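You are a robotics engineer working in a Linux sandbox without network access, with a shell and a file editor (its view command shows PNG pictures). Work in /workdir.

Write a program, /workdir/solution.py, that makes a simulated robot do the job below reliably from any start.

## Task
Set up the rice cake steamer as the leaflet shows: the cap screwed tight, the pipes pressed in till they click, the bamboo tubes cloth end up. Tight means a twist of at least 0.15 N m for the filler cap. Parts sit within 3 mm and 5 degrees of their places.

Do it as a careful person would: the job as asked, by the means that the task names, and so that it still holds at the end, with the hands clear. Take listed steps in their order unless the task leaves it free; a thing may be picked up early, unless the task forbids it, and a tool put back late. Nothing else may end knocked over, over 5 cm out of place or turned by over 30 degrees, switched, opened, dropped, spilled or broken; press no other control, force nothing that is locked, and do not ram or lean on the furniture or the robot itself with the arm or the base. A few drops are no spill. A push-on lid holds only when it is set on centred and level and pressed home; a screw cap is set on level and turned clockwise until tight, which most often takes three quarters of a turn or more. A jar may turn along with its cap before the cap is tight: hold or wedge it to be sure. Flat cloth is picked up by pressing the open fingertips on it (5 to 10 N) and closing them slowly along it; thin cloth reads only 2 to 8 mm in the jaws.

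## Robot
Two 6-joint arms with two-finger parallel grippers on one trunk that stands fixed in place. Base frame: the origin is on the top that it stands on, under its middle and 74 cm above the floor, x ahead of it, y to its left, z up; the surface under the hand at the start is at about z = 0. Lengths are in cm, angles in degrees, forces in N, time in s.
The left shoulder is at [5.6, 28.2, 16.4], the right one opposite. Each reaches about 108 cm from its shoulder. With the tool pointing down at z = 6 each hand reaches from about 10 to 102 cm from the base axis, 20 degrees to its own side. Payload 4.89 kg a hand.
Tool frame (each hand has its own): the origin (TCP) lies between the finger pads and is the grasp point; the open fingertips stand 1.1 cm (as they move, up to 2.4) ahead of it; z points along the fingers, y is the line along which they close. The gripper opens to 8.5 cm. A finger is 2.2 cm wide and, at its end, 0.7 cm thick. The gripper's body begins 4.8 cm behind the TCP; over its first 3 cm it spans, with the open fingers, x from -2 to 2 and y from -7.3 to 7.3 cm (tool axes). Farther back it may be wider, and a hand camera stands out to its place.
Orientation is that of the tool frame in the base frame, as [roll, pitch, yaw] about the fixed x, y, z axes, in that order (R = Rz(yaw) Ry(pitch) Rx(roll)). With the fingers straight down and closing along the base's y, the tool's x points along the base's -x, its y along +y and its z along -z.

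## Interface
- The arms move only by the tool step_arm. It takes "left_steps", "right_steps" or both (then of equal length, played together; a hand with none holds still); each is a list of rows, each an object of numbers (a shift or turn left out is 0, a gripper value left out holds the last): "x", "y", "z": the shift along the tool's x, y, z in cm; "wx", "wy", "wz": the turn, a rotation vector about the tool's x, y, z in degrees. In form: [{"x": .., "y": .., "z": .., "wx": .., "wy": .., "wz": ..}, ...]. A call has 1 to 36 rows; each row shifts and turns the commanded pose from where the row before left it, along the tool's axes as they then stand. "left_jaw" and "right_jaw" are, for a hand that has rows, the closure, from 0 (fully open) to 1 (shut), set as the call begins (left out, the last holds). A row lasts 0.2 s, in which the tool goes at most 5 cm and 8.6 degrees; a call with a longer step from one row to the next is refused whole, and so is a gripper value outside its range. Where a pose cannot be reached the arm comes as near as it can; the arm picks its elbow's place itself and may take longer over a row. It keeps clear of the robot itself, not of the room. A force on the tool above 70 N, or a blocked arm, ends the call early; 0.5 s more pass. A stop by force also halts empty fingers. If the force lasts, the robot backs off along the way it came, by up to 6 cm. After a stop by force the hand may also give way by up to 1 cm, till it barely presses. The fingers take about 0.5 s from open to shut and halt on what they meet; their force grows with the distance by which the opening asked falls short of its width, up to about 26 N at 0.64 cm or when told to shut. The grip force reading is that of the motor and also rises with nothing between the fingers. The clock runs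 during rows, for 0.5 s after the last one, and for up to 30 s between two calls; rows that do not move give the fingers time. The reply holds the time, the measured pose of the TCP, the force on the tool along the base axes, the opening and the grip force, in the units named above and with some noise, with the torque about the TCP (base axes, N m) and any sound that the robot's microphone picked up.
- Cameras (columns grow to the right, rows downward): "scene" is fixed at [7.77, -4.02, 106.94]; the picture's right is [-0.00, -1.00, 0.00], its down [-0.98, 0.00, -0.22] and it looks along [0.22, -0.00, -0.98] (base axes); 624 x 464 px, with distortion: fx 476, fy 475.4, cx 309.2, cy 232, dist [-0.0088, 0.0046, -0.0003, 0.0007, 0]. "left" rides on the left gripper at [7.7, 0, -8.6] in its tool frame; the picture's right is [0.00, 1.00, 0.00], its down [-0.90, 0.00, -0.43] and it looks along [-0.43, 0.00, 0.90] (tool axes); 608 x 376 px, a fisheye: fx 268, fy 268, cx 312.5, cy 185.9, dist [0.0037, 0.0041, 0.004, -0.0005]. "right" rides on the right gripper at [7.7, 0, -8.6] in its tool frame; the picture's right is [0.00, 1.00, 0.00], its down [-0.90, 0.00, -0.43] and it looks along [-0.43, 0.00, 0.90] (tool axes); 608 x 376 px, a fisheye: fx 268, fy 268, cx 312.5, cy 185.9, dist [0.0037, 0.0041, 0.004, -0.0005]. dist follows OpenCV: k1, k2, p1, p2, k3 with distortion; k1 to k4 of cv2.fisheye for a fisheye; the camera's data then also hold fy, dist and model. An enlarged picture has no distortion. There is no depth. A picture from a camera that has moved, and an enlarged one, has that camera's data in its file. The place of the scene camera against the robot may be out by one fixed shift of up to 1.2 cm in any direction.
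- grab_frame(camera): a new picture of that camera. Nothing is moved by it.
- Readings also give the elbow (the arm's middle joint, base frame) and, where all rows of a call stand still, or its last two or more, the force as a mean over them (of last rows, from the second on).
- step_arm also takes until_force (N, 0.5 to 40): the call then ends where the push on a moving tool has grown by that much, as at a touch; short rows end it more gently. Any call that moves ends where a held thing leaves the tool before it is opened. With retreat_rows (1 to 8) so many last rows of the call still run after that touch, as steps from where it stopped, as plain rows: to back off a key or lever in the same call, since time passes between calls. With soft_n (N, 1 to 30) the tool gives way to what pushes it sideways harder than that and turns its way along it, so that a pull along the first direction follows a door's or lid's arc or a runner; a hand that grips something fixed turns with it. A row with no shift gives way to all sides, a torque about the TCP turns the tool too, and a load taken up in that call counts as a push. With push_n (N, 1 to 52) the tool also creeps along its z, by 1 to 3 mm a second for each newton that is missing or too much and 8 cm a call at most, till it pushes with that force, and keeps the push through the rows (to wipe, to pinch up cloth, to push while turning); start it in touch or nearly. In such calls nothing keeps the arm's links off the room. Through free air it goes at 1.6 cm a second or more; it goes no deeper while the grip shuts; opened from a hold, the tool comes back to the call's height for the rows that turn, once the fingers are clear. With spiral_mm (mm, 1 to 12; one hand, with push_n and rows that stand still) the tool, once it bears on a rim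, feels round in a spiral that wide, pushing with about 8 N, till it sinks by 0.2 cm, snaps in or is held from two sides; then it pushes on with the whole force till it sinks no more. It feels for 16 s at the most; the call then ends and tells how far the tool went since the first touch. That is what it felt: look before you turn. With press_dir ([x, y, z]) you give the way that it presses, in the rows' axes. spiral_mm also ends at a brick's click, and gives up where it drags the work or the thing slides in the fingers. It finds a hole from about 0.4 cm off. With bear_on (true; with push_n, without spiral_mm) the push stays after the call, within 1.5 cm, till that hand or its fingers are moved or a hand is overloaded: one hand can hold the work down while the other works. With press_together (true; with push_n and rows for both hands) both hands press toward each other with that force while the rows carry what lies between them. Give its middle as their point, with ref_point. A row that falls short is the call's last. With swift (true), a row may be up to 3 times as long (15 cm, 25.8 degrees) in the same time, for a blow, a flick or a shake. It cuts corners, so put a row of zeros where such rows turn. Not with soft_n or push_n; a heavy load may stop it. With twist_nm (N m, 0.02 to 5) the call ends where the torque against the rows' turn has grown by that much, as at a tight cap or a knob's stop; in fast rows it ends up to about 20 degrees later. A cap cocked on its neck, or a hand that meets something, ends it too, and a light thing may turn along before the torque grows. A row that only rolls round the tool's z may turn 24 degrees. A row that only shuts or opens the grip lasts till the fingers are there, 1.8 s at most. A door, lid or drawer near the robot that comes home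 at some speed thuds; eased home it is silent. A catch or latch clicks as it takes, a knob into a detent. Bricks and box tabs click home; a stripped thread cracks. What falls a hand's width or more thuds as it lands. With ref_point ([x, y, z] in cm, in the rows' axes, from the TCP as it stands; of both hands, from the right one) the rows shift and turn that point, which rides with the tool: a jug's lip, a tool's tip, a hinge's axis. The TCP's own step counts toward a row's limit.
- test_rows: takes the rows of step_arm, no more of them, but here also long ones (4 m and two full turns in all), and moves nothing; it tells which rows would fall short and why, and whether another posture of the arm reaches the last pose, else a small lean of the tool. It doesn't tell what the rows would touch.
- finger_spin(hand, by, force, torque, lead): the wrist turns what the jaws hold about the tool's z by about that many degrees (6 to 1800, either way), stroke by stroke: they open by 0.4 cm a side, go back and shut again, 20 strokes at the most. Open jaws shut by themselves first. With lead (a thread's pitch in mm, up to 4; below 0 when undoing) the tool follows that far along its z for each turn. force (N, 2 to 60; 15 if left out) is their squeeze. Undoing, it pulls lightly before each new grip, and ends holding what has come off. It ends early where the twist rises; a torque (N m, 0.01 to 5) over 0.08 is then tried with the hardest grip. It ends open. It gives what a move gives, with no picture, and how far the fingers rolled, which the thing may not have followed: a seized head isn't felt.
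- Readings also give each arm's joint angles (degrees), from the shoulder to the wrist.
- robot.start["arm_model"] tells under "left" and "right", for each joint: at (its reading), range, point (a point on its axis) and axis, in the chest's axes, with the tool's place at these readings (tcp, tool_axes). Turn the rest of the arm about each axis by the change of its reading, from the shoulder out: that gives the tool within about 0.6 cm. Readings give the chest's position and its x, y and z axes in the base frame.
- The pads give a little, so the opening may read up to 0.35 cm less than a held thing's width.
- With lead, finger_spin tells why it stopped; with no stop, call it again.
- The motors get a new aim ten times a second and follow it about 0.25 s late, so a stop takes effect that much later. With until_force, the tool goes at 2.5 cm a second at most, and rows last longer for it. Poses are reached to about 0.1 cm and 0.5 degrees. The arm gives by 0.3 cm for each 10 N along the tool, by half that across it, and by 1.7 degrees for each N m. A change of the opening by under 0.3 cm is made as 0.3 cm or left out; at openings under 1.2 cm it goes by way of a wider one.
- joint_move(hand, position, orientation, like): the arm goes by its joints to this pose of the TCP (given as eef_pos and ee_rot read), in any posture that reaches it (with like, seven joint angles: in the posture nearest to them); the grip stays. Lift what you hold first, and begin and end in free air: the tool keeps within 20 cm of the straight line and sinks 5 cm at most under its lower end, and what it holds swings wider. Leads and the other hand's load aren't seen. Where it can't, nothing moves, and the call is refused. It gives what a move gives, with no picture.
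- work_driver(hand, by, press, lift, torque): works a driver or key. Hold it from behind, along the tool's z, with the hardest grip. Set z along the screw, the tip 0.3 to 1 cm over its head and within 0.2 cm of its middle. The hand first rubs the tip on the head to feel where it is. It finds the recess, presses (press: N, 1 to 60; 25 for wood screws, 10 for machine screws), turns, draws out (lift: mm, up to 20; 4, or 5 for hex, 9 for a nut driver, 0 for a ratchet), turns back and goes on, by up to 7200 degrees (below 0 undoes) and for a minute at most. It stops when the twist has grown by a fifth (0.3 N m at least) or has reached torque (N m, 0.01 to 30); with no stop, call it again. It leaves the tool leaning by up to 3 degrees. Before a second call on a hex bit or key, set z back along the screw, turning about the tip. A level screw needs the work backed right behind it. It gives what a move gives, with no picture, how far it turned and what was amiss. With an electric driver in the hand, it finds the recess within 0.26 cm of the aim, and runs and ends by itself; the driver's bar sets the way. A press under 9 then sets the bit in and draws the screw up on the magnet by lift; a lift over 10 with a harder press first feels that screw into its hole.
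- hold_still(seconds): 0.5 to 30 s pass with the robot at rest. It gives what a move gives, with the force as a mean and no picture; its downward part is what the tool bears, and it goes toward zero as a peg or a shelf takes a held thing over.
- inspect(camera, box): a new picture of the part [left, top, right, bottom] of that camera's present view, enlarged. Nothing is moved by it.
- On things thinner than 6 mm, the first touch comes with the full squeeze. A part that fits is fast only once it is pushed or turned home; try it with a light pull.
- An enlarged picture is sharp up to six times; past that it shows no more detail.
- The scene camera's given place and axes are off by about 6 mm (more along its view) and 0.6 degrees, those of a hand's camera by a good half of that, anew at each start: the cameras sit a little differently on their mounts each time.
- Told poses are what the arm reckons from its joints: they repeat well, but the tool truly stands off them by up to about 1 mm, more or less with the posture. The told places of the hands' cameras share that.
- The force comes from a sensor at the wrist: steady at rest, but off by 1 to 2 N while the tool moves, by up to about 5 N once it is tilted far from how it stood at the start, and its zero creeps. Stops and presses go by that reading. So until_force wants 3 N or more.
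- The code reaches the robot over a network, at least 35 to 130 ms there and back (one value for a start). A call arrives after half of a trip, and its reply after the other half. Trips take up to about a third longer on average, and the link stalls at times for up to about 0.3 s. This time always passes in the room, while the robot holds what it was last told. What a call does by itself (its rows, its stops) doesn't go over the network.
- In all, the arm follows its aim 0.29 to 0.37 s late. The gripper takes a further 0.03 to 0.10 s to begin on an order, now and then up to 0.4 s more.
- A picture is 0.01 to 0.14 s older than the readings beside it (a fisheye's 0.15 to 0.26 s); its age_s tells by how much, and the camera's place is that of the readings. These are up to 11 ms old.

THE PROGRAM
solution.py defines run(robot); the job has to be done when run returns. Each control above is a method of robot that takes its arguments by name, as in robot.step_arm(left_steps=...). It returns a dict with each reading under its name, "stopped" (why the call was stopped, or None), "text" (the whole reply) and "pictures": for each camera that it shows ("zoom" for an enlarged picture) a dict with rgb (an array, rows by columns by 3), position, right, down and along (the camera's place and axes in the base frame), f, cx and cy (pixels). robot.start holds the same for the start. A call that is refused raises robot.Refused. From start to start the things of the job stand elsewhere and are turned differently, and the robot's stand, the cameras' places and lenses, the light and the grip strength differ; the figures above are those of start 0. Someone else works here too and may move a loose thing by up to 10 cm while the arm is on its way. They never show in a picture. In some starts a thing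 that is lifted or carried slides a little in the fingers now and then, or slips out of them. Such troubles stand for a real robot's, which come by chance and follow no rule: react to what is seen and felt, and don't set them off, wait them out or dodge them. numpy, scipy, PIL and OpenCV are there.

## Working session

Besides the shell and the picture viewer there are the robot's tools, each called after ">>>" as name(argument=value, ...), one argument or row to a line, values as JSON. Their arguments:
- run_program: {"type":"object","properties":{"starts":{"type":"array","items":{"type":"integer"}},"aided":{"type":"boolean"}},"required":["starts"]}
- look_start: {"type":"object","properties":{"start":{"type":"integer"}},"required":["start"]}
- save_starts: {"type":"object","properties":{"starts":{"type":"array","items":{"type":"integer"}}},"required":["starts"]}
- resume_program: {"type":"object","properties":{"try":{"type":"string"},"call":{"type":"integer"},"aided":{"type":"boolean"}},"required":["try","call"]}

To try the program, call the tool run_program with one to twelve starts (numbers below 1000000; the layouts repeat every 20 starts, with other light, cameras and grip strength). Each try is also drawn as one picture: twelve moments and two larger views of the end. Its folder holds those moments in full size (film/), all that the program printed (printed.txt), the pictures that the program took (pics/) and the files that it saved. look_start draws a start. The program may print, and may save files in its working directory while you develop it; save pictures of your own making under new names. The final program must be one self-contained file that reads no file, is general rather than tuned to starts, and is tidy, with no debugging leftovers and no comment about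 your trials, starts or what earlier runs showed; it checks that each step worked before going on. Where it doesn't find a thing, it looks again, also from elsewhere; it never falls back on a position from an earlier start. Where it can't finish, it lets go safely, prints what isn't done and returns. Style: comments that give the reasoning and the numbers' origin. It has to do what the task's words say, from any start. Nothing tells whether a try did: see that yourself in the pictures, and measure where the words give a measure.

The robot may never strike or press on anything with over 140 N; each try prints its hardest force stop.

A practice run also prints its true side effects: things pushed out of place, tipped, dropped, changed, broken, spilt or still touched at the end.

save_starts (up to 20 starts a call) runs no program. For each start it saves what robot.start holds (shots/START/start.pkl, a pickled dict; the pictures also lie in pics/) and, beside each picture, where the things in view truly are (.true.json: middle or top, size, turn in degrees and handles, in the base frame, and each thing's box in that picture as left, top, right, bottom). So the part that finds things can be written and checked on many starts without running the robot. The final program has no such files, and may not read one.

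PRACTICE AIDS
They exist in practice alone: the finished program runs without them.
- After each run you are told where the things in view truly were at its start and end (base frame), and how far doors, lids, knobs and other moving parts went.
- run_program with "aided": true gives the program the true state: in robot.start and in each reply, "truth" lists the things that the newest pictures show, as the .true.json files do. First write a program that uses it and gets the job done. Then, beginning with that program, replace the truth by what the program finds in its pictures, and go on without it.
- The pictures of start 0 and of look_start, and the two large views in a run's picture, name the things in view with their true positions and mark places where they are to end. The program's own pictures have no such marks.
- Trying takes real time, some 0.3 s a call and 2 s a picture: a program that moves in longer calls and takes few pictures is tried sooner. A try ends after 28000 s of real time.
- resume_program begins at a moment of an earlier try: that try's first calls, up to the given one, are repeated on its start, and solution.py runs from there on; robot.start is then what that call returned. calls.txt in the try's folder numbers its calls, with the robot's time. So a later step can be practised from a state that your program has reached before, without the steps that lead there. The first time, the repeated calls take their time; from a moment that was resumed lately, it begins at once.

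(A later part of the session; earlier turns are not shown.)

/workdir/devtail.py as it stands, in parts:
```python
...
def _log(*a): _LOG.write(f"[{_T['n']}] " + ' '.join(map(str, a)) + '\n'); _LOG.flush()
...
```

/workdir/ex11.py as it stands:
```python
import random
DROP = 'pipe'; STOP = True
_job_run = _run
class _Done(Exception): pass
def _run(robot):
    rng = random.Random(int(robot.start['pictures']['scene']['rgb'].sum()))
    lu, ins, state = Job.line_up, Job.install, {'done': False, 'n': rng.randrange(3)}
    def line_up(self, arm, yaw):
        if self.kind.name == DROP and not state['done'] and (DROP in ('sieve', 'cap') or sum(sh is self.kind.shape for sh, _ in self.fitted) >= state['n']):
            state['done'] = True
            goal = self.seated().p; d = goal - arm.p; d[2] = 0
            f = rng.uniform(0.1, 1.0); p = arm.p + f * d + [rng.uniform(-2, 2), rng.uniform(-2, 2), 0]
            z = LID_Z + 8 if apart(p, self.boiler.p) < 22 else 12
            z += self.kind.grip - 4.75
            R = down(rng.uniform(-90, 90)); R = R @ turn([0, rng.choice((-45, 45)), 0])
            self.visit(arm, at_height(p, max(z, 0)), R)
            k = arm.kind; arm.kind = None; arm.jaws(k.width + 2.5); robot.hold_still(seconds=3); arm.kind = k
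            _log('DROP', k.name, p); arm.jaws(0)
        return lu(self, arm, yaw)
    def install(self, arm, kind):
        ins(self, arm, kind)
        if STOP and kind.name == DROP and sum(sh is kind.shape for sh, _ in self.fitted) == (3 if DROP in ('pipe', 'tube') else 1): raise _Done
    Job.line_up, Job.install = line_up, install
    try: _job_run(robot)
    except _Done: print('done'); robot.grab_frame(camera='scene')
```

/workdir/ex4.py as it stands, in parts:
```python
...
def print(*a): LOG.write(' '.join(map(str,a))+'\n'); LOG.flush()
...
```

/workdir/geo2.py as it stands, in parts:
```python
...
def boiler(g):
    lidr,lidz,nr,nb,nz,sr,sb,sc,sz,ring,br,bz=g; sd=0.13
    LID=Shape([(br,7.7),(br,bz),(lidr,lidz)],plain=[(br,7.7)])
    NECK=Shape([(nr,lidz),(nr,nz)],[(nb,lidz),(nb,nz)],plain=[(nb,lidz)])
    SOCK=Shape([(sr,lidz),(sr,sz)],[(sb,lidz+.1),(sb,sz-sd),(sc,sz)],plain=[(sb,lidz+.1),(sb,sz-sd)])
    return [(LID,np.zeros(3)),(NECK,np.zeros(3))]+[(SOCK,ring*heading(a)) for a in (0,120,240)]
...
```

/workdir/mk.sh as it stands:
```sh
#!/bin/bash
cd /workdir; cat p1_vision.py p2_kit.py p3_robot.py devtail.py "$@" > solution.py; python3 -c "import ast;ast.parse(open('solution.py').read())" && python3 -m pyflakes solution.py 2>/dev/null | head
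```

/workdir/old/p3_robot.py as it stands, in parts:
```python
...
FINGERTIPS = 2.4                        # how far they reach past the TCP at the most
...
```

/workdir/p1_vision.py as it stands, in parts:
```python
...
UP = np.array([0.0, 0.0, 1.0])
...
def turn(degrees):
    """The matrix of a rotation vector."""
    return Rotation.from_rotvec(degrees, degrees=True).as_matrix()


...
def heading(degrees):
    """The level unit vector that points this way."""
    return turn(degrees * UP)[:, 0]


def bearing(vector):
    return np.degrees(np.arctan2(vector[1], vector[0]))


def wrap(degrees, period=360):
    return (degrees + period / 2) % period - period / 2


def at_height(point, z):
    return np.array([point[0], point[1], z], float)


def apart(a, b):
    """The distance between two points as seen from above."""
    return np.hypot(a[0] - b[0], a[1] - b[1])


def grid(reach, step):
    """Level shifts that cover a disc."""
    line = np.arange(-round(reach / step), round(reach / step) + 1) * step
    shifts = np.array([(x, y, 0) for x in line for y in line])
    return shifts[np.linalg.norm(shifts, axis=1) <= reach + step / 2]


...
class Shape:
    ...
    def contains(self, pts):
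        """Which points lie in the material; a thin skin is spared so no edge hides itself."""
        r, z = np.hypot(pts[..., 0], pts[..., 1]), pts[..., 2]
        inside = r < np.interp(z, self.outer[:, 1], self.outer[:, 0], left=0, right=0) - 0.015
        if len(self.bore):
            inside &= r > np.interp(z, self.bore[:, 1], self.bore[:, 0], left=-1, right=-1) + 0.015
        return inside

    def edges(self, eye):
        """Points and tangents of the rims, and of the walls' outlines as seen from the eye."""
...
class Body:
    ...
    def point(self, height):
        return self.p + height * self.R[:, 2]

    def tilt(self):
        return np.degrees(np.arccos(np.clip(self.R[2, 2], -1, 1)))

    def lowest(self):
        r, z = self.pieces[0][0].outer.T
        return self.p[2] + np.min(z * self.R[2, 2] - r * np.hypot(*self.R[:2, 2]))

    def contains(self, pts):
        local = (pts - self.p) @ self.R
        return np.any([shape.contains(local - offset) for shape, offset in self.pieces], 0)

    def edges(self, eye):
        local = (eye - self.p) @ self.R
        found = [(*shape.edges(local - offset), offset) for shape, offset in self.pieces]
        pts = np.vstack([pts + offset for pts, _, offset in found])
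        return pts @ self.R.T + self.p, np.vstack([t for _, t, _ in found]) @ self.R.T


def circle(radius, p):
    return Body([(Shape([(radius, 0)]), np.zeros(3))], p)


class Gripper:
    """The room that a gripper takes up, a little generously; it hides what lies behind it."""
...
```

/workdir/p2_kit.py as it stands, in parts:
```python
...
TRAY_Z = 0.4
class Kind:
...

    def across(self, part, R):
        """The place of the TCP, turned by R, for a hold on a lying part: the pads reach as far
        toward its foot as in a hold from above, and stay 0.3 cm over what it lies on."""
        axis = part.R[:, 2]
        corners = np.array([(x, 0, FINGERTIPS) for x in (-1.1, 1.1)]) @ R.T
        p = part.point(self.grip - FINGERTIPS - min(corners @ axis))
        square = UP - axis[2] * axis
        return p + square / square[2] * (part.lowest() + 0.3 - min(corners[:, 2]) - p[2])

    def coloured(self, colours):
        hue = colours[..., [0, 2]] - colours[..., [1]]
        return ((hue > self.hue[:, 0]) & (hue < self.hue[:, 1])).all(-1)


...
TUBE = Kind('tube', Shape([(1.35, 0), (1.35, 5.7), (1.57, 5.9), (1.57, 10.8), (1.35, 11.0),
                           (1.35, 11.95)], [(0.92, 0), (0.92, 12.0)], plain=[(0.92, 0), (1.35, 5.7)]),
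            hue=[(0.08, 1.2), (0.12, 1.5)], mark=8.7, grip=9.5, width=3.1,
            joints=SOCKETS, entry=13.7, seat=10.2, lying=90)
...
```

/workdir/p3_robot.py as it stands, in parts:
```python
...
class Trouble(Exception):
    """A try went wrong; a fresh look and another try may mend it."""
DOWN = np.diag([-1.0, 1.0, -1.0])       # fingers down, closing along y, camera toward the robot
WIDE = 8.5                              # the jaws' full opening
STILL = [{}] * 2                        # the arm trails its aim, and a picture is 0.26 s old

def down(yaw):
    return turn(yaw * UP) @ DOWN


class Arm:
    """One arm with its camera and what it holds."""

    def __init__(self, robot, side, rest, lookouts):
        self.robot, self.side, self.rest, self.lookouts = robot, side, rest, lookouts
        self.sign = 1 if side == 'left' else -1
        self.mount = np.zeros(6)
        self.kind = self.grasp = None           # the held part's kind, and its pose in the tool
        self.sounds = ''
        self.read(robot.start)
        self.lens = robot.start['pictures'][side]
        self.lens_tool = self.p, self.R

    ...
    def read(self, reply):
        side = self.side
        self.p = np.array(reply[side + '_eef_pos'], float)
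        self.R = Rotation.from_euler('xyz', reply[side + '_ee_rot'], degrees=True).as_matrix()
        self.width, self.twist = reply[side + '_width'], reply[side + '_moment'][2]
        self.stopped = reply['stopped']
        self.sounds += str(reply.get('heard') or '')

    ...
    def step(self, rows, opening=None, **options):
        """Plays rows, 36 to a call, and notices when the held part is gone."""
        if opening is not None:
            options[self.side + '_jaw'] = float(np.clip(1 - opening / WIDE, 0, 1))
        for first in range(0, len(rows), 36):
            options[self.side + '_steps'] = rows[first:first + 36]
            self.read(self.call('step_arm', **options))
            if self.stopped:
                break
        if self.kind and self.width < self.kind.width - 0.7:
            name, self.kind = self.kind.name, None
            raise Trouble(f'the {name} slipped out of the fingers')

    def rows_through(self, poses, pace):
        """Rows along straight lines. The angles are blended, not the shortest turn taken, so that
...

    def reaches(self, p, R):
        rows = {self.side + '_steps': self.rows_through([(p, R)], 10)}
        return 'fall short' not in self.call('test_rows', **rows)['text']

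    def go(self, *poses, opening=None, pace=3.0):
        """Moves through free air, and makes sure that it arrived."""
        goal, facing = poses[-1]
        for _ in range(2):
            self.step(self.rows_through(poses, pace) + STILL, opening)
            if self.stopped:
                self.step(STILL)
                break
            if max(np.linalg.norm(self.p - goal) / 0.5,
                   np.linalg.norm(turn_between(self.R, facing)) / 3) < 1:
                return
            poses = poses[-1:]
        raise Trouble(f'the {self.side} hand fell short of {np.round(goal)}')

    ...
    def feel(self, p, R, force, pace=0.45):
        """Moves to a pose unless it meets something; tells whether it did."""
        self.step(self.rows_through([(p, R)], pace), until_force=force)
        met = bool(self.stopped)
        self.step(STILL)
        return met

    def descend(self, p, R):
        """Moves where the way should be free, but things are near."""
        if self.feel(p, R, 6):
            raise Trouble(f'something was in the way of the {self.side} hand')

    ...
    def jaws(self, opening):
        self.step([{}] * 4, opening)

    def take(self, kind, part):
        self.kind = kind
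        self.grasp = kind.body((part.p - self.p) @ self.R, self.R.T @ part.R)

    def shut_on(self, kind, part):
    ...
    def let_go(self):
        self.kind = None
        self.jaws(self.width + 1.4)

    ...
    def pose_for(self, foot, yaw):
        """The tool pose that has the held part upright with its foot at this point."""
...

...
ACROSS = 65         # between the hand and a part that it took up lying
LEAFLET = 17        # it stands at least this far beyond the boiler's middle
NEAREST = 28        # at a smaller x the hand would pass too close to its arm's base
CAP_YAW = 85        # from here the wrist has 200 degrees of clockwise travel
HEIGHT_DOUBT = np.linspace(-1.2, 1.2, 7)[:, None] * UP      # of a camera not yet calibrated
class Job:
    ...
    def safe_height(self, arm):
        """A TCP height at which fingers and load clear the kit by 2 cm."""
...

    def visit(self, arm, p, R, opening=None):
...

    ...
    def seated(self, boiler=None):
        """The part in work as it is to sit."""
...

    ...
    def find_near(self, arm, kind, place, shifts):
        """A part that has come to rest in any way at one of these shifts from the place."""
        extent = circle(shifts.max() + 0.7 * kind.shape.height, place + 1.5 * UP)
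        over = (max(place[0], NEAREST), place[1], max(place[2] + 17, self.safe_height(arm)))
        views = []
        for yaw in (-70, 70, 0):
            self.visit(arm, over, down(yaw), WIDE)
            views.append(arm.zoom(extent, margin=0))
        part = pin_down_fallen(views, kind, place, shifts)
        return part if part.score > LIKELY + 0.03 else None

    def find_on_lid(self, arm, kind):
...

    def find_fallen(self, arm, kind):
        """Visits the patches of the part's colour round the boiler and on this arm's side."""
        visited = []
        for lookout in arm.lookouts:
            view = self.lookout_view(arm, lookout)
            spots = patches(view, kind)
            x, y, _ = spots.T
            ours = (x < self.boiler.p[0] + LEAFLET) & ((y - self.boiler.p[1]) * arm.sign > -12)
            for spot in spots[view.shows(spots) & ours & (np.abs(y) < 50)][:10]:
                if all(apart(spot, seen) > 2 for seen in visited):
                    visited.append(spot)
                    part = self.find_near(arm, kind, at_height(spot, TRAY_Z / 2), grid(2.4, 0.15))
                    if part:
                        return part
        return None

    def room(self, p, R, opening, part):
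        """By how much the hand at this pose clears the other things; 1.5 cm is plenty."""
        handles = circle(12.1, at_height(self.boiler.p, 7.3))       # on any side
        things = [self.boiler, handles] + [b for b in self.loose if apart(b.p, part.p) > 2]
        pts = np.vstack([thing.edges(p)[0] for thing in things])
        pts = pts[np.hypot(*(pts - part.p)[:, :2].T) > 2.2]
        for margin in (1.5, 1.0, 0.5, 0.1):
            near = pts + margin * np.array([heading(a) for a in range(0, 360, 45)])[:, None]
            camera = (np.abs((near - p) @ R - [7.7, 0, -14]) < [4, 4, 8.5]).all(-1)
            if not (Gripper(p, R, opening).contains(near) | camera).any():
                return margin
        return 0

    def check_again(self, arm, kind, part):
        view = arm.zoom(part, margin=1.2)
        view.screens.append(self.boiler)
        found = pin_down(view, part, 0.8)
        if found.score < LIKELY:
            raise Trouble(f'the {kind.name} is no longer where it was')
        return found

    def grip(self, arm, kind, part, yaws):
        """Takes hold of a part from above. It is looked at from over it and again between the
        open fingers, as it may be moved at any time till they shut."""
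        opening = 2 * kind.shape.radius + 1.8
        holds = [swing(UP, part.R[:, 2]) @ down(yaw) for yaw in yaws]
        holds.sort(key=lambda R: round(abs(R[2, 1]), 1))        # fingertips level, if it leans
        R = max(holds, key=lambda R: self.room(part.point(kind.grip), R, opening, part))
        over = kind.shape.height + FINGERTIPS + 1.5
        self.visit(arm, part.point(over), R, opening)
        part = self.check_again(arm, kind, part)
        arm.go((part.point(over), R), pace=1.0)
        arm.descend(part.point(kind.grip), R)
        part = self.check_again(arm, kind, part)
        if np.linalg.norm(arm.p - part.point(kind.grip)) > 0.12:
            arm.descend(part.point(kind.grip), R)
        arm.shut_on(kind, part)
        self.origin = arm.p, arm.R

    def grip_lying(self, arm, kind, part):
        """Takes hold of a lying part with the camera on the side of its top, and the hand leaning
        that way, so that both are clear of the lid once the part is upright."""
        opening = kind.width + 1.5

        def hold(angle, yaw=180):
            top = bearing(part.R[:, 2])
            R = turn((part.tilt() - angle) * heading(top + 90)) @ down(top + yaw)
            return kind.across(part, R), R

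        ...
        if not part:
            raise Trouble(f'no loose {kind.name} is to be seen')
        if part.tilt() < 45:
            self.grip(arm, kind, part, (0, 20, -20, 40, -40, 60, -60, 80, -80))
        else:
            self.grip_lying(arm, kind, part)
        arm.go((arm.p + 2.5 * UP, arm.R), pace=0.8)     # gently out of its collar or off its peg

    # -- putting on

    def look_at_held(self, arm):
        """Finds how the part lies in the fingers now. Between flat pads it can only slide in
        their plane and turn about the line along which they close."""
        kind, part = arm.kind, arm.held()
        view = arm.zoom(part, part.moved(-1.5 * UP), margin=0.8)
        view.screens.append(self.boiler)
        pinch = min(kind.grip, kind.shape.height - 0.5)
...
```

>>> run_program(
  starts=[100,101,102,103,104,105,106,107,108,109],
)

```text
start 100: the program ran to its end; ended at 596 s after 349 calls; force stops 0; side effects: none; picture: runs/036_start100/film.png
truly, at the start (base frame, cm): tin boiler middle [28.2, -9.5, 5.5], turned -90.0 degrees; bamboo tube middle [34.0, -29.0, 6.4], turned -90.0 degrees; bamboo tube middle [34.0, -37.5, 6.4], turned -90.0 degrees; bamboo tube middle [34.0, -46.0, 6.4], turned -90.0 degrees; filler sieve middle [27.0, 20.8, 2.1], turned -100.0 degrees; steam pipe middle [40.1, 32.2, 3.1], turned -100.0 degrees; steam pipe middle [38.7, 23.8, 3.1], turned -100.0 degrees; steam pipe middle [37.2, 15.4, 3.1], turned -100.0 degrees; filler cap middle [28.7, 30.6, 2.1], turned -100.0 degrees; steamer leaflet middle [60.6, -8.4, 13.3], turned -90.0 degrees; yellow t-shirt middle [46.0, 53.3, 2.6], its own corners (two of the hem, then the upper outer ends) [[42.5, 55.0, 0.2], [41.1, 53.1, 0.2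], [45.9, 44.6, 0.1], [37.3, 63.0, 0.1]], the middle of its top edge [47.0, 58.6, 0.2], 24% lying open; beige parts tray middle [34.8, 24.5, 0.8], turned -100.0 degrees; beige peg tray middle [34.0, -37.5, 1.1], turned -90.0 degrees
truly, at the end (base frame, cm): tin boiler middle [28.0, -9.4, 5.5], turned -90.0 degrees; bamboo tube middle [25.0, -14.6, 16.1], turned -30.0 degrees; bamboo tube middle [34.0, -9.5, 16.1], turned -130.0 degrees; bamboo tube middle [25.1, -4.2, 16.1], turned 174.0 degrees; steam pipe middle [25.1, -4.2, 11.2], turned -161.0 degrees; steam pipe middle [34.0, -9.5, 11.2], turned -101.0 degrees; steam pipe middle [25.0, -14.6, 11.2], turned -40.0 degrees; filler cap middle [28.0, -9.4, 11.6], turned 164.0 degrees; beige peg tray middle [34.0, -37.5, 1.1], turned -90.0 degrees; yellow t-shirt middle [46.0, 53.3, 2.6], its own corners (two of the hem, then the upper outer ends) [[42.5, 55.0, 0.2], [41.1, 53.1, 0.2], [45.9, 44.6, 0.1], [37.3, 63.0, 0.1]], the middle of its top edge [47.0, 58.6, 0.2], 24% lying open; beige parts tray middle [34.8, 24.5, 0.8], turned -100.0 degrees
The steamer is set up.

start 101: the program ran to its end; ended at 621 s after 361 calls; force stops 0; side effects: none; picture: runs/036_start101/film.png
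truly, at the start (base frame, cm): tin boiler middle [29.7, -12.3, 5.5], turned -88.0 degrees; bamboo tube middle [32.9, -32.5, 6.4], turned -90.0 degrees; bamboo tube middle [32.9, -41.0, 6.4], turned -90.0 degrees; bamboo tube middle [32.9, -49.5, 6.4], turned -90.0 degrees; filler sieve middle [27.3, 14.5, 2.1], turned -98.0 degrees; steam pipe middle [40.2, 26.2, 3.1], turned -98.0 degrees; steam pipe middle [38.9, 17.8, 3.1], turned -98.0 degrees; steam pipe middle [37.7, 9.4, 3.1], turned -98.0 degrees; filler cap middle [28.8, 24.4, 2.1], turned -98.0 degrees; steamer leaflet middle [60.6, -13.4, 13.3], turned -90.0 degrees; yellow t-shirt middle [46.0, 48.3, 2.6], its own corners (two of the hem, then the upper outer ends) [[42.5, 50.0, 0.2], [41.1, 48.1, 0.2], [45.9, 39.7, 0.1], [37.3, 58.0, 0.1]], the middle of its top edge [47.0, 53.7, 0.2], 24% lying open; beige parts tray middle [34.9, 18.4, 0.8], turned -98.0 degrees
truly, at the end (base frame, cm): tin boiler middle [29.7, -12.4, 5.5], turned -88.0 degrees; bamboo tube middle [26.9, -17.7, 16.1], turned -28.0 degrees; bamboo tube middle [35.7, -12.1, 16.1], turned -128.0 degrees; bamboo tube middle [26.5, -7.3, 16.1], turned 173.0 degrees; steam pipe middle [26.9, -17.7, 11.2], turned -37.0 degrees; steam pipe middle [26.5, -7.3, 11.2], turned -157.0 degrees; steam pipe middle [35.7, -12.1, 11.2], turned -96.0 degrees; filler cap middle [29.7, -12.4, 11.6], turned 152.0 degrees; beige peg tray middle [32.9, -41.0, 1.1], turned -90.0 degrees; yellow t-shirt middle [46.0, 48.3, 2.6], its own corners (two of the hem, then the upper outer ends) [[42.5, 50.0, 0.2], [41.1, 48.1, 0.2], [45.9, 39.7, 0.1], [37.3, 58.0, 0.1]], the middle of its top edge [47.0, 53.7, 0.2], 24% lying open
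The steamer is set up.

start 102: the program ran to its end; ended at 612 s after 349 calls; force stops 0; side effects: none; picture: runs/036_start102/film.png
truly, at the start (base frame, cm): tin boiler middle [36.2, 1.9, 5.5], turned -93.0 degrees; bamboo tube middle [35.2, -20.3, 6.4], turned -84.0 degrees; bamboo tube middle [36.1, -28.7, 6.4], turned -84.0 degrees; bamboo tube middle [37.1, -37.2, 6.4], turned -84.0 degrees; filler sieve middle [32.2, 30.4, 2.1], turned -100.0 degrees; steam pipe middle [45.4, 41.8, 3.1], turned -100.0 degrees; steam pipe middle [43.9, 33.5, 3.1], turned -100.0 degrees; steam pipe middle [42.5, 25.1, 3.1], turned -100.0 degrees; filler cap middle [33.9, 40.3, 2.1], turned -100.0 degrees; yellow t-shirt middle [51.0, 63.3, 2.6], its own corners (two of the hem, then the upper outer ends) [[47.5, 65.0, 0.2], [46.1, 63.1, 0.2], [50.9, 54.6, 0.1], [42.3, 73.0, 0.1]], the middle of its top edge [52.0, 68.6, 0.2], 24% lying open; beige parts tray middle [40.0, 34.2, 0.8], turned -100.0 degrees; steamer leaflet middle [65.6, 1.6, 13.3], turned -90.0 degrees
truly, at the end (base frame, cm): tin boiler middle [36.2, 1.8, 5.5], turned -93.0 degrees; bamboo tube middle [33.5, 7.2, 16.1], turned -176.0 degrees; bamboo tube middle [42.1, 1.5, 16.1], turned -126.0 degrees; bamboo tube middle [32.8, -3.2, 16.1], turned -24.0 degrees; steam pipe middle [33.5, 7.2, 11.2], turned -164.0 degrees; steam pipe middle [42.2, 1.5, 11.2], turned -103.0 degrees; steam pipe middle [32.9, -3.2, 11.2], turned -44.0 degrees; filler cap middle [36.2, 1.8, 11.6], turned 165.0 degrees; beige parts tray middle [40.0, 34.2, 0.8], turned -100.0 degrees; beige peg tray middle [36.1, -28.7, 1.1], turned -84.0 degrees
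The steamer is set up.

start 103: the program ran to its end; ended at 590 s after 359 calls; force stops 0; side effects: none; picture: runs/036_start103/film.png
truly, at the start (base frame, cm): tin boiler middle [32.5, -8.0, 5.5], turned -86.0 degrees; bamboo tube middle [32.5, -29.8, 6.4], turned -88.0 degrees; bamboo tube middle [32.8, -38.3, 6.4], turned -88.0 degrees; bamboo tube middle [33.1, -46.8, 6.4], turned -88.0 degrees; filler sieve middle [26.6, 20.3, 2.1], turned -103.0 degrees; steam pipe middle [40.4, 30.9, 3.1], turned -103.0 degrees; steam pipe middle [38.4, 22.6, 3.1], turned -103.0 degrees; steam pipe middle [36.5, 14.4, 3.1], turned -103.0 degrees; filler cap middle [28.9, 30.0, 2.1], turned -103.0 degrees; steamer leaflet middle [60.7, -9.5, 13.3], turned -90.0 degrees; beige parts tray middle [34.5, 23.5, 0.8], turned -103.0 degrees; yellow t-shirt middle [46.0, 53.3, 2.6], its own corners (two of the hem, then the upper outer ends) [[42.5, 55.0, 0.2], [41.1, 53.1, 0.2], [45.9, 44.6, 0.1], [37.3, 63.0, 0.1]], the middle of its top edge [47.0, 58.6, 0.2], 24% lying open; beige peg tray middle [32.8, -38.3, 1.1], turned -88.0 degrees
truly, at the end (base frame, cm): tin boiler middle [32.4, -8.1, 5.5], turned -86.0 degrees; bamboo tube middle [29.8, -13.5, 16.1], turned -24.0 degrees; bamboo tube middle [38.4, -7.6, 16.1], turned -124.0 degrees; bamboo tube middle [29.1, -3.2, 16.1], turned 177.0 degrees; steam pipe middle [38.4, -7.6, 11.2], turned -99.0 degrees; steam pipe middle [29.8, -13.5, 11.2], turned -39.0 degrees; steam pipe middle [29.1, -3.1, 11.2], turned -159.0 degrees; filler cap middle [32.4, -8.1, 11.6], turned 162.0 degrees; beige peg tray middle [32.8, -38.3, 1.1], turned -88.0 degrees; yellow t-shirt middle [46.0, 53.3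, 2.6], its own corners (two of the hem, then the upper outer ends) [[42.5, 55.0, 0.2], [41.1, 53.1, 0.2], [45.9, 44.6, 0.1], [37.3, 63.0, 0.1]], the middle of its top edge [47.0, 58.6, 0.2], 24% lying open; beige parts tray middle [34.5, 23.6, 0.8], turned -103.0 degrees
The steamer is set up.

start 104: the program ran to its end; ended at 585 s after 351 calls; force stops 0; side effects: none; picture: runs/036_start104/film.png
truly, at the start (base frame, cm): tin boiler middle [28.9, -8.9, 5.5], turned -88.0 degrees; bamboo tube middle [29.7, -31.9, 6.4], turned -79.0 degrees; bamboo tube middle [31.3, -40.2, 6.4], turned -79.0 degrees; bamboo tube middle [32.8, -48.6, 6.4], turned -79.0 degrees; filler sieve middle [28.1, 18.8, 2.1], turned -102.0 degrees; steam pipe middle [41.7, 29.7, 3.1], turned -102.0 degrees; steam pipe middle [39.9, 21.4, 3.1], turned -102.0 degrees; steam pipe middle [38.2, 13.1, 3.1], turned -102.0 degrees; filler cap middle [30.2, 28.6, 2.1], turned -102.0 degrees; steamer leaflet middle [60.6, -8.4, 13.3], turned -90.0 degrees; beige parts tray middle [36.0, 22.2, 0.8], turned -102.0 degrees
truly, at the end (base frame, cm): tin boiler middle [28.9, -9.1, 5.5], turned -88.0 degrees; bamboo tube middle [26.1, -14.4, 16.1], turned -18.0 degrees; bamboo tube middle [34.9, -8.9, 16.1], turned -97.0 degrees; bamboo tube middle [25.8, -4.0, 16.1], turned -118.0 degrees; steam pipe middle [34.9, -8.9, 11.2], turned -100.0 degrees; steam pipe middle [26.1, -14.4, 11.2], turned -40.0 degrees; steam pipe middle [25.8, -4.0, 11.2], turned -160.0 degrees; filler cap middle [28.9, -9.1, 11.6], turned 163.0 degrees; beige peg tray middle [31.3, -40.2, 1.1], turned -79.0 degrees; yellow t-shirt middle [46.0, 53.3, 2.6], its own corners (two of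 the hem, then the upper outer ends) [[42.5, 55.0, 0.2], [41.1, 53.1, 0.2], [45.9, 44.6, 0.1], [37.3, 63.0, 0.1]], the middle of its top edge [47.0, 58.6, 0.2], 24% lying open; beige parts tray middle [36.0, 22.2, 0.8], turned -102.0 degrees
The steamer is set up.

start 105: the program ran to its end; ended at 625 s after 365 calls; force stops 0; side effects: none; picture: runs/036_start105/film.png
truly, at the start (base frame, cm): tin boiler middle [35.7, 2.3, 5.5], turned -88.0 degrees; bamboo tube middle [35.1, -21.2, 6.4], turned -84.0 degrees; bamboo tube middle [36.0, -29.6, 6.4], turned -84.0 degrees; bamboo tube middle [36.9, -38.1, 6.4], turned -84.0 degrees; filler sieve middle [31.0, 31.2, 2.1], turned -98.0 degrees; steam pipe middle [43.7, 43.0, 3.1], turned -98.0 degrees; steam pipe middle [42.6, 34.6, 3.1], turned -98.0 degrees; steam pipe middle [41.4, 26.2, 3.1], turned -98.0 degrees; filler cap middle [32.4, 41.1, 2.1], turned -98.0 degrees; beige parts tray middle [38.6, 35.2, 0.8], turned -98.0 degrees; steamer leaflet middle [65.6, 1.6, 13.3], turned -90.0 degrees; yellow t-shirt middle [51.0, 63.3, 2.6], its own corners (two of the hem, then the upper outer ends) [[47.5, 65.0, 0.2], [46.1, 63.1, 0.2], [50.9, 54.6, 0.1], [42.3, 73.0, 0.1]], the middle of its top edge [52.0, 68.6, 0.2], 24% lying open
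truly, at the end (base frame, cm): tin boiler middle [35.6, 2.3, 5.5], turned -88.0 degrees; bamboo tube middle [32.4, 7.4, 16.1], turned 179.0 degrees; bamboo tube middle [41.6, 2.4, 16.1], turned -82.0 degrees; bamboo tube middle [32.8, -3.0, 16.1], turned -21.0 degrees; steam pipe middle [41.6, 2.5, 11.2], turned -96.0 degrees; steam pipe middle [32.8, -3.0, 11.2], turned -36.0 degrees; steam pipe middle [32.5, 7.4, 11.2], turned -156.0 degrees; filler cap middle [35.6, 2.3, 11.6], turned 167.0 degrees; beige parts tray middle [38.6, 35.2, 0.8], turned -98.0 degrees; beige peg tray middle [36.0, -29.7, 1.1], turned -84.0 degrees
the sieve is no longer where it was; trying again
The steamer is set up.

start 106: the program ran to its end; ended at 600 s after 352 calls; force stops 0; side effects: none; picture: runs/036_start106/film.png
truly, at the start (base frame, cm): tin boiler middle [31.9, -8.4, 5.5], turned -95.0 degrees; bamboo tube middle [32.0, -29.2, 6.4], turned -90.0 degrees; bamboo tube middle [32.0, -37.7, 6.4], turned -90.0 degrees; bamboo tube middle [32.0, -46.2, 6.4], turned -90.0 degrees; filler sieve middle [26.0, 19.7, 2.1], turned -102.0 degrees; steam pipe middle [39.6, 30.5, 3.1], turned -102.0 degrees; steam pipe middle [37.8, 22.2, 3.1], turned -102.0 degrees; steam pipe middle [36.0, 13.9, 3.1], turned -102.0 degrees; filler cap middle [28.1, 29.4, 2.1], turned -102.0 degrees; steamer leaflet middle [60.6, -8.4, 13.3], turned -90.0 degrees; yellow t-shirt middle [46.0, 53.3, 2.6], its own corners (two of the hem, then the upper outer ends) [[42.5, 55.0, 0.2], [41.1, 53.1, 0.2], [45.9, 44.6, 0.1], [37.3, 63.0, 0.1]], the middle of its top edge [47.0, 58.6, 0.2], 24% lying open; beige parts tray middle [33.9, 23.1, 0.8], turned -102.0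 degrees
truly, at the end (base frame, cm): tin boiler middle [31.8, -8.4, 5.5], turned -96.0 degrees; bamboo tube middle [28.3, -13.3, 16.1], turned -36.0 degrees; bamboo tube middle [37.8, -9.0, 16.1], turned -137.0 degrees; bamboo tube middle [29.3, -2.9, 16.1], turned 165.0 degrees; steam pipe middle [28.3, -13.3, 11.2], turned -47.0 degrees; steam pipe middle [37.8, -9.0, 11.2], turned -107.0 degrees; steam pipe middle [29.3, -3.0, 11.2], turned -168.0 degrees; filler cap middle [31.8, -8.4, 11.6], turned 163.0 degrees; beige peg tray middle [32.0, -37.7, 1.1], turned -90.0 degrees; yellow t-shirt middle [46.0, 53.3, 2.6], its own corners (two of the hem, then the upper outer ends) [[42.5, 55.0, 0.2], [41.1, 53.1, 0.2], [45.9, 44.6, 0.1], [37.3, 63.0, 0.1]], the middle of its top edge [47.0, 58.6, 0.2], 24% lying open; beige parts tray middle [33.9, 23.1, 0.8], turned -102.0 degrees
The steamer is set up.

start 107: the program ran to its end; ended at 648 s after 382 calls; force stops 0; side effects: none; picture: runs/036_start107/film.png
truly, at the start (base frame, cm): tin boiler middle [37.5, 1.2, 5.5], turned -84.0 degrees; bamboo tube middle [36.3, -20.7, 6.4], turned -85.0 degrees; bamboo tube middle [37.1, -29.2, 6.4], turned -85.0 degrees; bamboo tube middle [37.9, -37.6, 6.4], turned -85.0 degrees; filler sieve middle [31.1, 29.9, 2.1], turned -99.0 degrees; steam pipe middle [44.2, 41.4, 3.1], turned -99.0 degrees; steam pipe middle [42.8, 33.0, 3.1], turned -99.0 degrees; steam pipe middle [41.4, 24.6, 3.1], turned -99.0 degrees; filler cap middle [32.7, 39.7, 2.1], turned -99.0 degrees; steamer leaflet middle [65.6, 1.6, 13.3], turned -90.0 degrees; yellow t-shirt middle [51.0, 63.3, 2.6], its own corners (two of the hem, then the upper outer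 ends) [[47.5, 65.0, 0.2], [46.1, 63.1, 0.2], [50.9, 54.6, 0.1], [42.3, 73.0, 0.1]], the middle of its top edge [52.0, 68.6, 0.2], 24% lying open; beige parts tray middle [38.8, 33.7, 0.8], turned -99.0 degrees
truly, at the end (base frame, cm): tin boiler middle [37.5, 1.1, 5.5], turned -84.0 degrees; bamboo tube middle [34.0, 6.0, 16.1], turned -139.0 degrees; bamboo tube middle [43.5, 1.8, 16.1], turned -119.0 degrees; bamboo tube middle [35.0, -4.4, 16.1], turned -19.0 degrees; steam pipe middle [43.4, 1.8, 11.2], turned -94.0 degrees; steam pipe middle [35.0, -4.4, 11.2], turned -34.0 degrees; steam pipe middle [33.9, 6.0, 11.2], turned -156.0 degrees; filler cap middle [37.5, 1.1, 11.6], turned 151.0 degrees; beige parts tray middle [38.8, 33.6, 0.8], turned -100.0 degrees; beige peg tray middle [37.1, -29.2, 1.1], turned -85.0 degrees
the sieve is no longer where it was; trying again
The steamer is set up.

start 108: the program ran to its end; ended at 616 s after 358 calls; force stops 0; side effects: none; picture: runs/036_start108/film.png
truly, at the start (base frame, cm): tin boiler middle [33.8, -8.0, 5.5], turned -85.0 degrees; bamboo tube middle [36.8, -30.9, 6.4], turned -87.0 degrees; bamboo tube middle [37.3, -39.4, 6.4], turned -87.0 degrees; bamboo tube middle [37.8, -47.9, 6.4], turned -87.0 degrees; filler sieve middle [30.4, 20.7, 2.1], turned -102.0 degrees; steam pipe middle [44.1, 31.5, 3.1], turned -102.0 degrees; steam pipe middle [42.3, 23.2, 3.1], turned -102.0 degrees; steam pipe middle [40.5, 14.9, 3.1], turned -102.0 degrees; filler cap middle [32.6, 30.4, 2.1], turned -102.0 degrees; steamer leaflet middle [65.6, -8.4, 13.3], turned -90.0 degrees; yellow t-shirt middle [51.0, 53.3, 2.6], its own corners (two of the hem, then the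 upper outer ends) [[47.5, 55.0, 0.2], [46.1, 53.1, 0.2], [50.9, 44.6, 0.1], [42.3, 63.0, 0.1]], the middle of its top edge [52.0, 58.6, 0.2], 24% lying open; beige peg tray middle [37.3, -39.4, 1.1], turned -87.0 degrees
truly, at the end (base frame, cm): tin boiler middle [33.8, -8.1, 5.5], turned -85.0 degrees; bamboo tube middle [31.3, -13.5, 16.1], turned -21.0 degrees; bamboo tube middle [39.8, -7.6, 16.1], turned -121.0 degrees; bamboo tube middle [30.4, -3.2, 16.1], turned 179.0 degrees; steam pipe middle [39.8, -7.6, 11.2], turned -97.0 degrees; steam pipe middle [30.3, -3.2, 11.2], turned -157.0 degrees; steam pipe middle [31.3, -13.6, 11.2], turned -37.0 degrees; filler cap middle [33.8, -8.1, 11.6], turned 163.0 degrees; beige peg tray middle [37.3, -39.4, 1.1], turned -87.0 degrees; yellow t-shirt middle [51.0, 53.3, 2.6], its own corners (two of the hem, then the upper outer ends) [[47.5, 55.0, 0.2], [46.1, 53.1, 0.2], [50.9, 44.6, 0.1], [42.3, 63.0, 0.1]], the middle of its top edge [52.0, 58.6, 0.2], 24% lying open; beige parts tray middle [38.3, 24.1, 0.8], turned -102.0 degrees
The steamer is set up.

start 109: the program ran to its end; ended at 597 s after 354 calls; force stops 0; side effects: none; picture: runs/036_start109/film.png
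truly, at the start (base frame, cm): tin boiler middle [31.1, -12.7, 5.5], turned -93.0 degrees; bamboo tube middle [31.6, -35.4, 6.4], turned -90.0 degrees; bamboo tube middle [31.5, -43.9, 6.4], turned -90.0 degrees; bamboo tube middle [31.5, -52.4, 6.4], turned -90.0 degrees; filler sieve middle [25.4, 15.2, 2.1], turned -101.0 degrees; steam pipe middle [38.8, 26.4, 3.1], turned -101.0 degrees; steam pipe middle [37.1, 18.1, 3.1], turned -101.0 degrees; steam pipe middle [35.5, 9.7, 3.1], turned -101.0 degrees; filler cap middle [27.3, 25.1, 2.1], turned -101.0 degrees; steamer leaflet middle [60.6, -13.4, 13.3], turned -90.0 degrees; beige parts tray middle [33.2, 18.8, 0.8], turned -101.0 degrees; beige peg tray middle [31.5, -43.9, 1.1], turned -90.0 degrees; yellow t-shirt middle [46.0, 48.3, 2.6], its own corners (two of the hem, then the upper outer ends) [[42.5, 50.0, 0.2], [41.1, 48.1, 0.2], [45.9, 39.7, 0.1], [37.3, 58.0, 0.1]], the middle of its top edge [47.0, 53.7, 0.2], 24% lying open
truly, at the end (base frame, cm): tin boiler middle [31.1, -12.8, 5.5], turned -93.0 degrees; bamboo tube middle [27.8, -17.7, 16.1], turned -34.0 degrees; bamboo tube middle [37.1, -13.1, 16.1], turned -134.0 degrees; bamboo tube middle [28.4, -7.4, 16.1], turned 166.0 degrees; steam pipe middle [37.1, -13.1, 11.2], turned -104.0 degrees; steam pipe middle [27.8, -17.8, 11.2], turned -44.0 degrees; steam pipe middle [28.4, -7.4, 11.2], turned -164.0 degrees; filler cap middle [31.1, -12.8, 11.6], turned 164.0 degrees; beige peg tray middle [31.5, -43.9, 1.1], turned -90.0 degrees; yellow t-shirt middle [46.0, 48.3, 2.6], its own corners (two of the hem, then the upper outer ends) [[42.5, 50.0, 0.2], [41.1, 48.1, 0.2], [45.9, 39.7, 0.1], [37.3, 58.0, 0.1]], the middle of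 its top edge [47.0, 53.7, 0.2], 24% lying open
The steamer is set up.
```

```bash
cd /workdir && mkdir -p v2 && cp p1_vision.py p2_kit.py p3_robot.py devtail.py v2/ && python3 st.py 036
```

```text
036_start100 ok 8 twist 0.53 F 23 []
036_start101 ok 8 twist 0.38 F 25 []
036_start102 ok 8 twist 0.6 F 24 []
036_start103 ok 8 twist 0.44 F 23 []
036_start104 ok 8 twist 0.49 F 24 []
036_start105 ok 8 twist 0.44 F 23 ['[30]!the sieve is no longer where it was']
036_start106 ok 8 twist 0.41 F 25 ['[272]tube dz 0.5 dx 0.1']
036_start107 ok 8 twist 0.49 F 22 ['[30]!the sieve is no longer where it was', '[227]pipe dz 1.9 dx -0.2', '[240]pipe dz -0.3 dx 0.1', '[259]pipe dz -1.5 dx -0.0']
036_start108 ok 8 twist 0.54 F 24 []
036_start109 ok 8 twist 0.35 F 23 []
```

View /workdir/runs/036_start107/film.png

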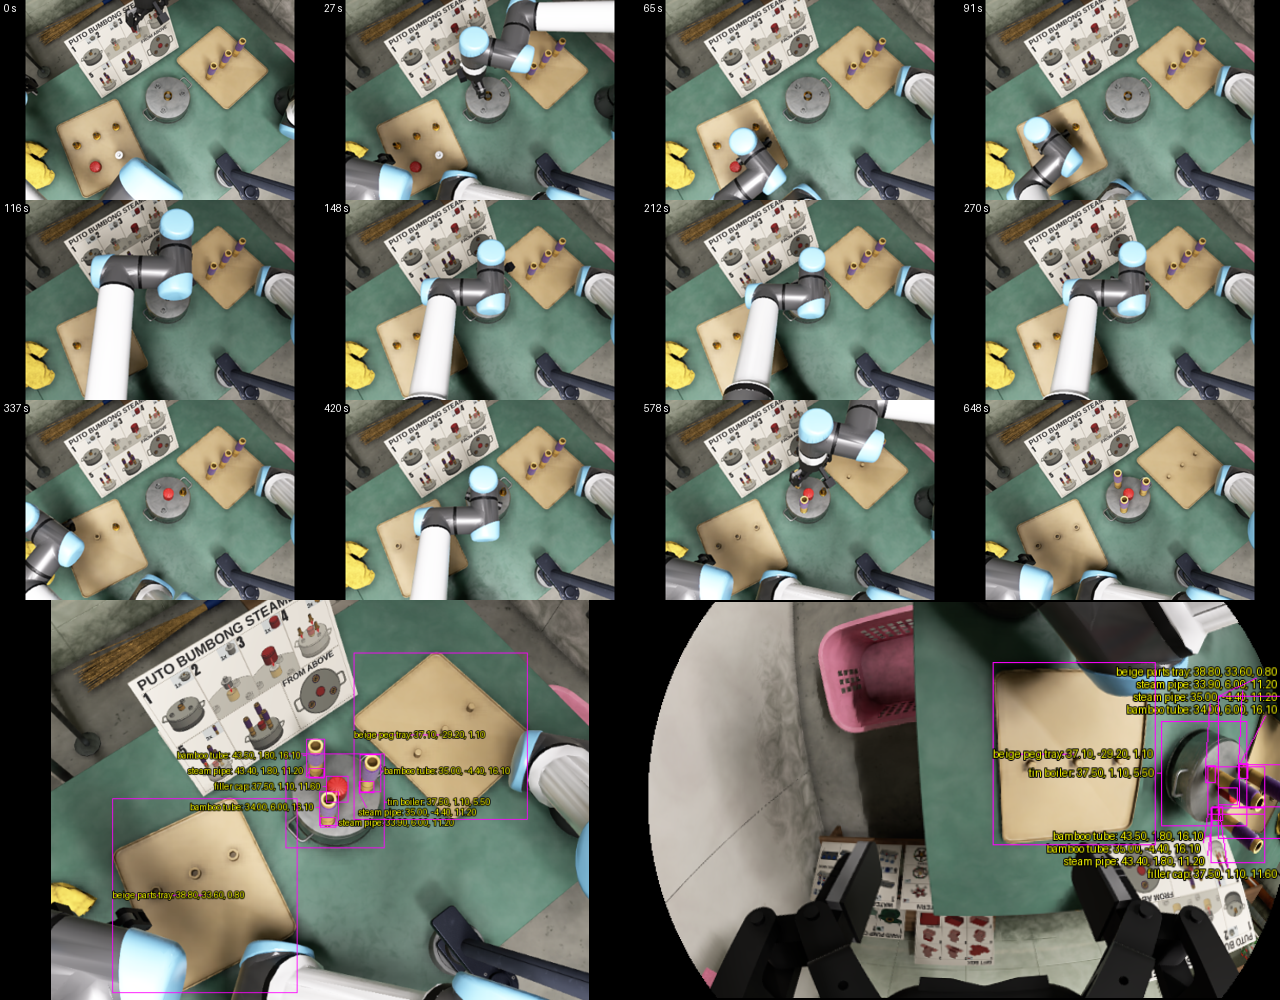

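```bash
cd /workdir && python3 - <<'E'
s=open('p3_robot.py').read()

def cut(a,b,new):
    global s
    i=s.index(a); j=s.index(b,i); s=s[:i]+new+s[j:]

cut("    def reaches(","    def go(self","")
s=s.replace('''def down(yaw):
    return turn(yaw * UP) @ DOWN
''','''def down(yaw):
    return turn(yaw * UP) @ DOWN


def yaw_of(R):
    return bearing(-R[:, 0])
''')
s=s.replace("if self.kind and self.width < self.kind.width - 0.7:","if self.kind and self.width < self.kind.width / 2:")
s=s.replace("""        self.sounds = ''
        self.read(robot.start)""","""        self.spot = None                        # a clear place on its tray
        self.sounds = ''
        self.read(robot.start)""")
s=s.replace("LEAFLET = 17        # it stands at least this far beyond the boiler's middle","LEAFLET = 18        # its foot is 18 to 23 cm beyond the boiler's middle; it is 42 wide and leans back")
s=s.replace("CAP_YAW = 85 ","WRIST = 135         # the yaw that it has room for, either way\nCAP_YAW = 85 ")
s=s.replace('''        over = (max(place[0], NEAREST), place[1], max(place[2] + 17, self.safe_height(arm)))
''','''        x = max(min(place[0], self.boiler.p[0] + LEAFLET - 4), NEAREST)
        over = (x, place[1], max(place[2] + 17, self.safe_height(arm)))
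''')
s=s.replace("ours = (x < self.boiler.p[0] + LEAFLET) &","ours = (x < self.boiler.p[0] + LEAFLET + 3) &")
cut("    def room(","    def check_again",'''    def crowding(self, part, p, R, opening):
        """How much of the other things comes within 0, 0.5, 1 and 1.5 cm of the hand at a pose."""
        handles = circle(12.1, at_height(self.boiler.p, 7.3))       # on any side
        things = [self.boiler, handles] + [b for b in self.loose if apart(b.p, part.p) > 2]
        leaflet = [(LEAFLET + z / 2, y, z) for y in range(-21, 22) for z in range(27)]
        pts = np.vstack([thing.edges(p)[0] for thing in things] + [self.boiler.p + leaflet])
        counts = []
        for margin in (0, 0.5, 1.0, 1.5):
            near = pts + margin * np.array([heading(a) for a in range(0, 360, 45)])[:, None]
            camera = (np.abs((near - p) @ R - [7.7, 0, -14]) < [4, 4, 8.5]).all(-1)
            counts.append((Gripper(p, R, opening).contains(near) | camera).sum())
        return counts

''')
s=s.replace("R = max(holds, key=lambda R: self.room(part.point(kind.grip), R, opening, part))","R = min(holds, key=lambda R: self.crowding(part, part.point(kind.grip), R, opening))")
cut("    def grip_lying(","    # -- putting on",'''    def straddle(self, arm, p, R, opening):
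        """Brings the open fingers down round a lying part."""
        self.visit(arm, p - 5.5 * R[:, 2], R, opening)
        arm.descend(p - 0.8 * R[:, 2], R)
        if arm.feel(p, R, 4, pace=0.15):        # the fingertips may land on a tray's rim
            arm.go((arm.p + 0.2 * UP, R))

    def lay_out(self, arm, kind, part):
        """Moves a lying part to the clear spot, with its top away from the boiler. It is pinched
        by its sides or by its ends, whichever leaves the hand more room."""
        top, length = bearing(part.R[:, 2]), kind.shape.height
        holds = [(*kind.across(part, 90, down(top + a)), kind.width + 1.5) for a in (0, 180)]
        if length + 1.5 < WIDE:
            middle = at_height(part.point(length / 2), part.lowest() + 0.3 + FINGERTIPS)
            holds += [(middle, down(top + a), length + 1.5) for a in (-90, 90)]
        holds = [hold for hold in holds if abs(yaw_of(hold[1])) < WRIST]
        self.straddle(arm, *min(holds, key=lambda hold: self.crowding(part, *hold)))
        arm.jaws(0)
        arm.take(kind, part)
        yaw = np.clip(wrap(yaw_of(arm.R) + 90 * arm.sign - top), -WRIST, WRIST)
        spin = turn((yaw - yaw_of(arm.R)) * UP)
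        spot = at_height(arm.lookouts[0] if arm.spot is None else arm.spot, TRAY_Z)
        p = spot + spin @ (arm.p - at_height(part.point(kind.mark), part.lowest()))
        try:
            self.visit(arm, p + UP, spin @ arm.R)
        finally:                                # this hold is no good for fitting it
            arm.feel(at_height(arm.p, p[2] - 0.6), arm.R, 4, pace=0.15)
            arm.let_go()
        part = self.find_near(arm, kind, spot, grid(2.4, 0.15))
        if not part:
            raise Trouble(f'the {kind.name} has rolled away')
        return part

    def pick(self, arm, kind):
        part = self.origin and self.find_on_lid(arm, kind)      # if it was lost on the way
        for find in (self.find_standing, self.find_fallen, self.find_on_lid):
            part = part or find(arm, kind)
        if not part:
            raise Trouble(f'no loose {kind.name} is to be seen')
        if part.tilt() > 45:
            part = self.lay_out(arm, kind, part)
        if part.tilt() > 45:
            # With the camera on the side of its top, and the hand leaning that way, both are
            # clear of the lid once the part is upright.
            R = down(bearing(-part.R[:, 2]))
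            self.straddle(arm, *kind.across(part, ACROSS, R), kind.width + 1.5)
            arm.shut_on(kind, part)
        else:
            self.grip(arm, kind, part, (0, 20, -20, 40, -40, 60, -60, 80, -80))
        self.origin = arm.p, arm.R
        if arm.spot is None:                            # where the first part stood, or by its peg
            arm.spot = max(part.p[0] + 8 * (kind is TUBE), NEAREST), part.p[1]
        arm.go((arm.p + 2.5 * UP, arm.R), pace=0.8)     # gently out of its collar or off its peg

''')
s=s.replace('''        arm.shut_on(kind, part)
        self.origin = arm.p, arm.R

    def straddle''','''        arm.shut_on(kind, part)

    def straddle''')
open('p3_robot.py','w').write(s)

s=open('p2_kit.py').read()
cut("    def across(","    def coloured",'''    def across(self, part, angle, R):
        """The pose for a hold on a lying part: the downward hand R, leant till it makes this angle
        with the part. The pads reach as far toward its foot as in a hold from above, and stay
        0.3 cm over what it lies on."""
        axis = part.R[:, 2]
        R = turn((part.tilt() - angle) * heading(bearing(axis) + 90)) @ R
        corners = np.array([(x, 0, FINGERTIPS) for x in (-1.1, 1.1)]) @ R.T
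        p = part.point(self.grip - FINGERTIPS - min(corners @ axis))
        square = UP - axis[2] * axis
        return p + square / square[2] * (part.lowest() + 0.3 - min(corners[:, 2]) - p[2]), R

''')
open('p2_kit.py','w').write(s)

open('ex12.py','w').write('''
import random
DROP = 'sieve'
_job_run = _run
class _Done(Exception): pass
def _run(robot):
    rng = random.Random(int(robot.start['pictures']['scene']['rgb'].sum()) + 1)
    lu, ins, state = Job.line_up, Job.install, {'done': False, 'n': rng.randrange(3)}
    many = DROP in ('pipe', 'tube')
    def line_up(self, arm, yaw):
        kind = self.kind
        if kind.name == DROP and not state['done'] and (not many or sum(sh is kind.shape for sh, _ in self.fitted) >= state['n']):
            state['done'] = True
            p, R = arm.pose_for(self.seated().p + (kind.entry - kind.seat + 4) * UP, yaw)
            h = max(self.safe_height(arm), p[2])
            rows = arm.rows_through([(at_height(arm.p, h), arm.R), (at_height(p, h), R)], 3.0)
            k = rng.randrange(2, len(rows))
            arm.step(rows[:k] + [{'x': rng.uniform(-1.5, 1.5), 'y': rng.uniform(-1.5, 1.5), 'wy': rng.uniform(-6, 6)}])
            arm.kind = None; arm.step(rows[k:] + STILL, kind.width + 0.6); robot.hold_still(seconds=2); arm.kind = kind
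            _log('DROP', kind.name, k, len(rows)); arm.jaws(0)
        return lu(self, arm, yaw)
    def install(self, arm, kind):
        ins(self, arm, kind)
        if kind.name == DROP and sum(sh is kind.shape for sh, _ in self.fitted) == (3 if many else 1): raise _Done
    Job.line_up, Job.install = line_up, install
    try: _job_run(robot)
    except _Done: print('done')
''')
E
./mk.sh ex12.py
```

```text
(no output)
```

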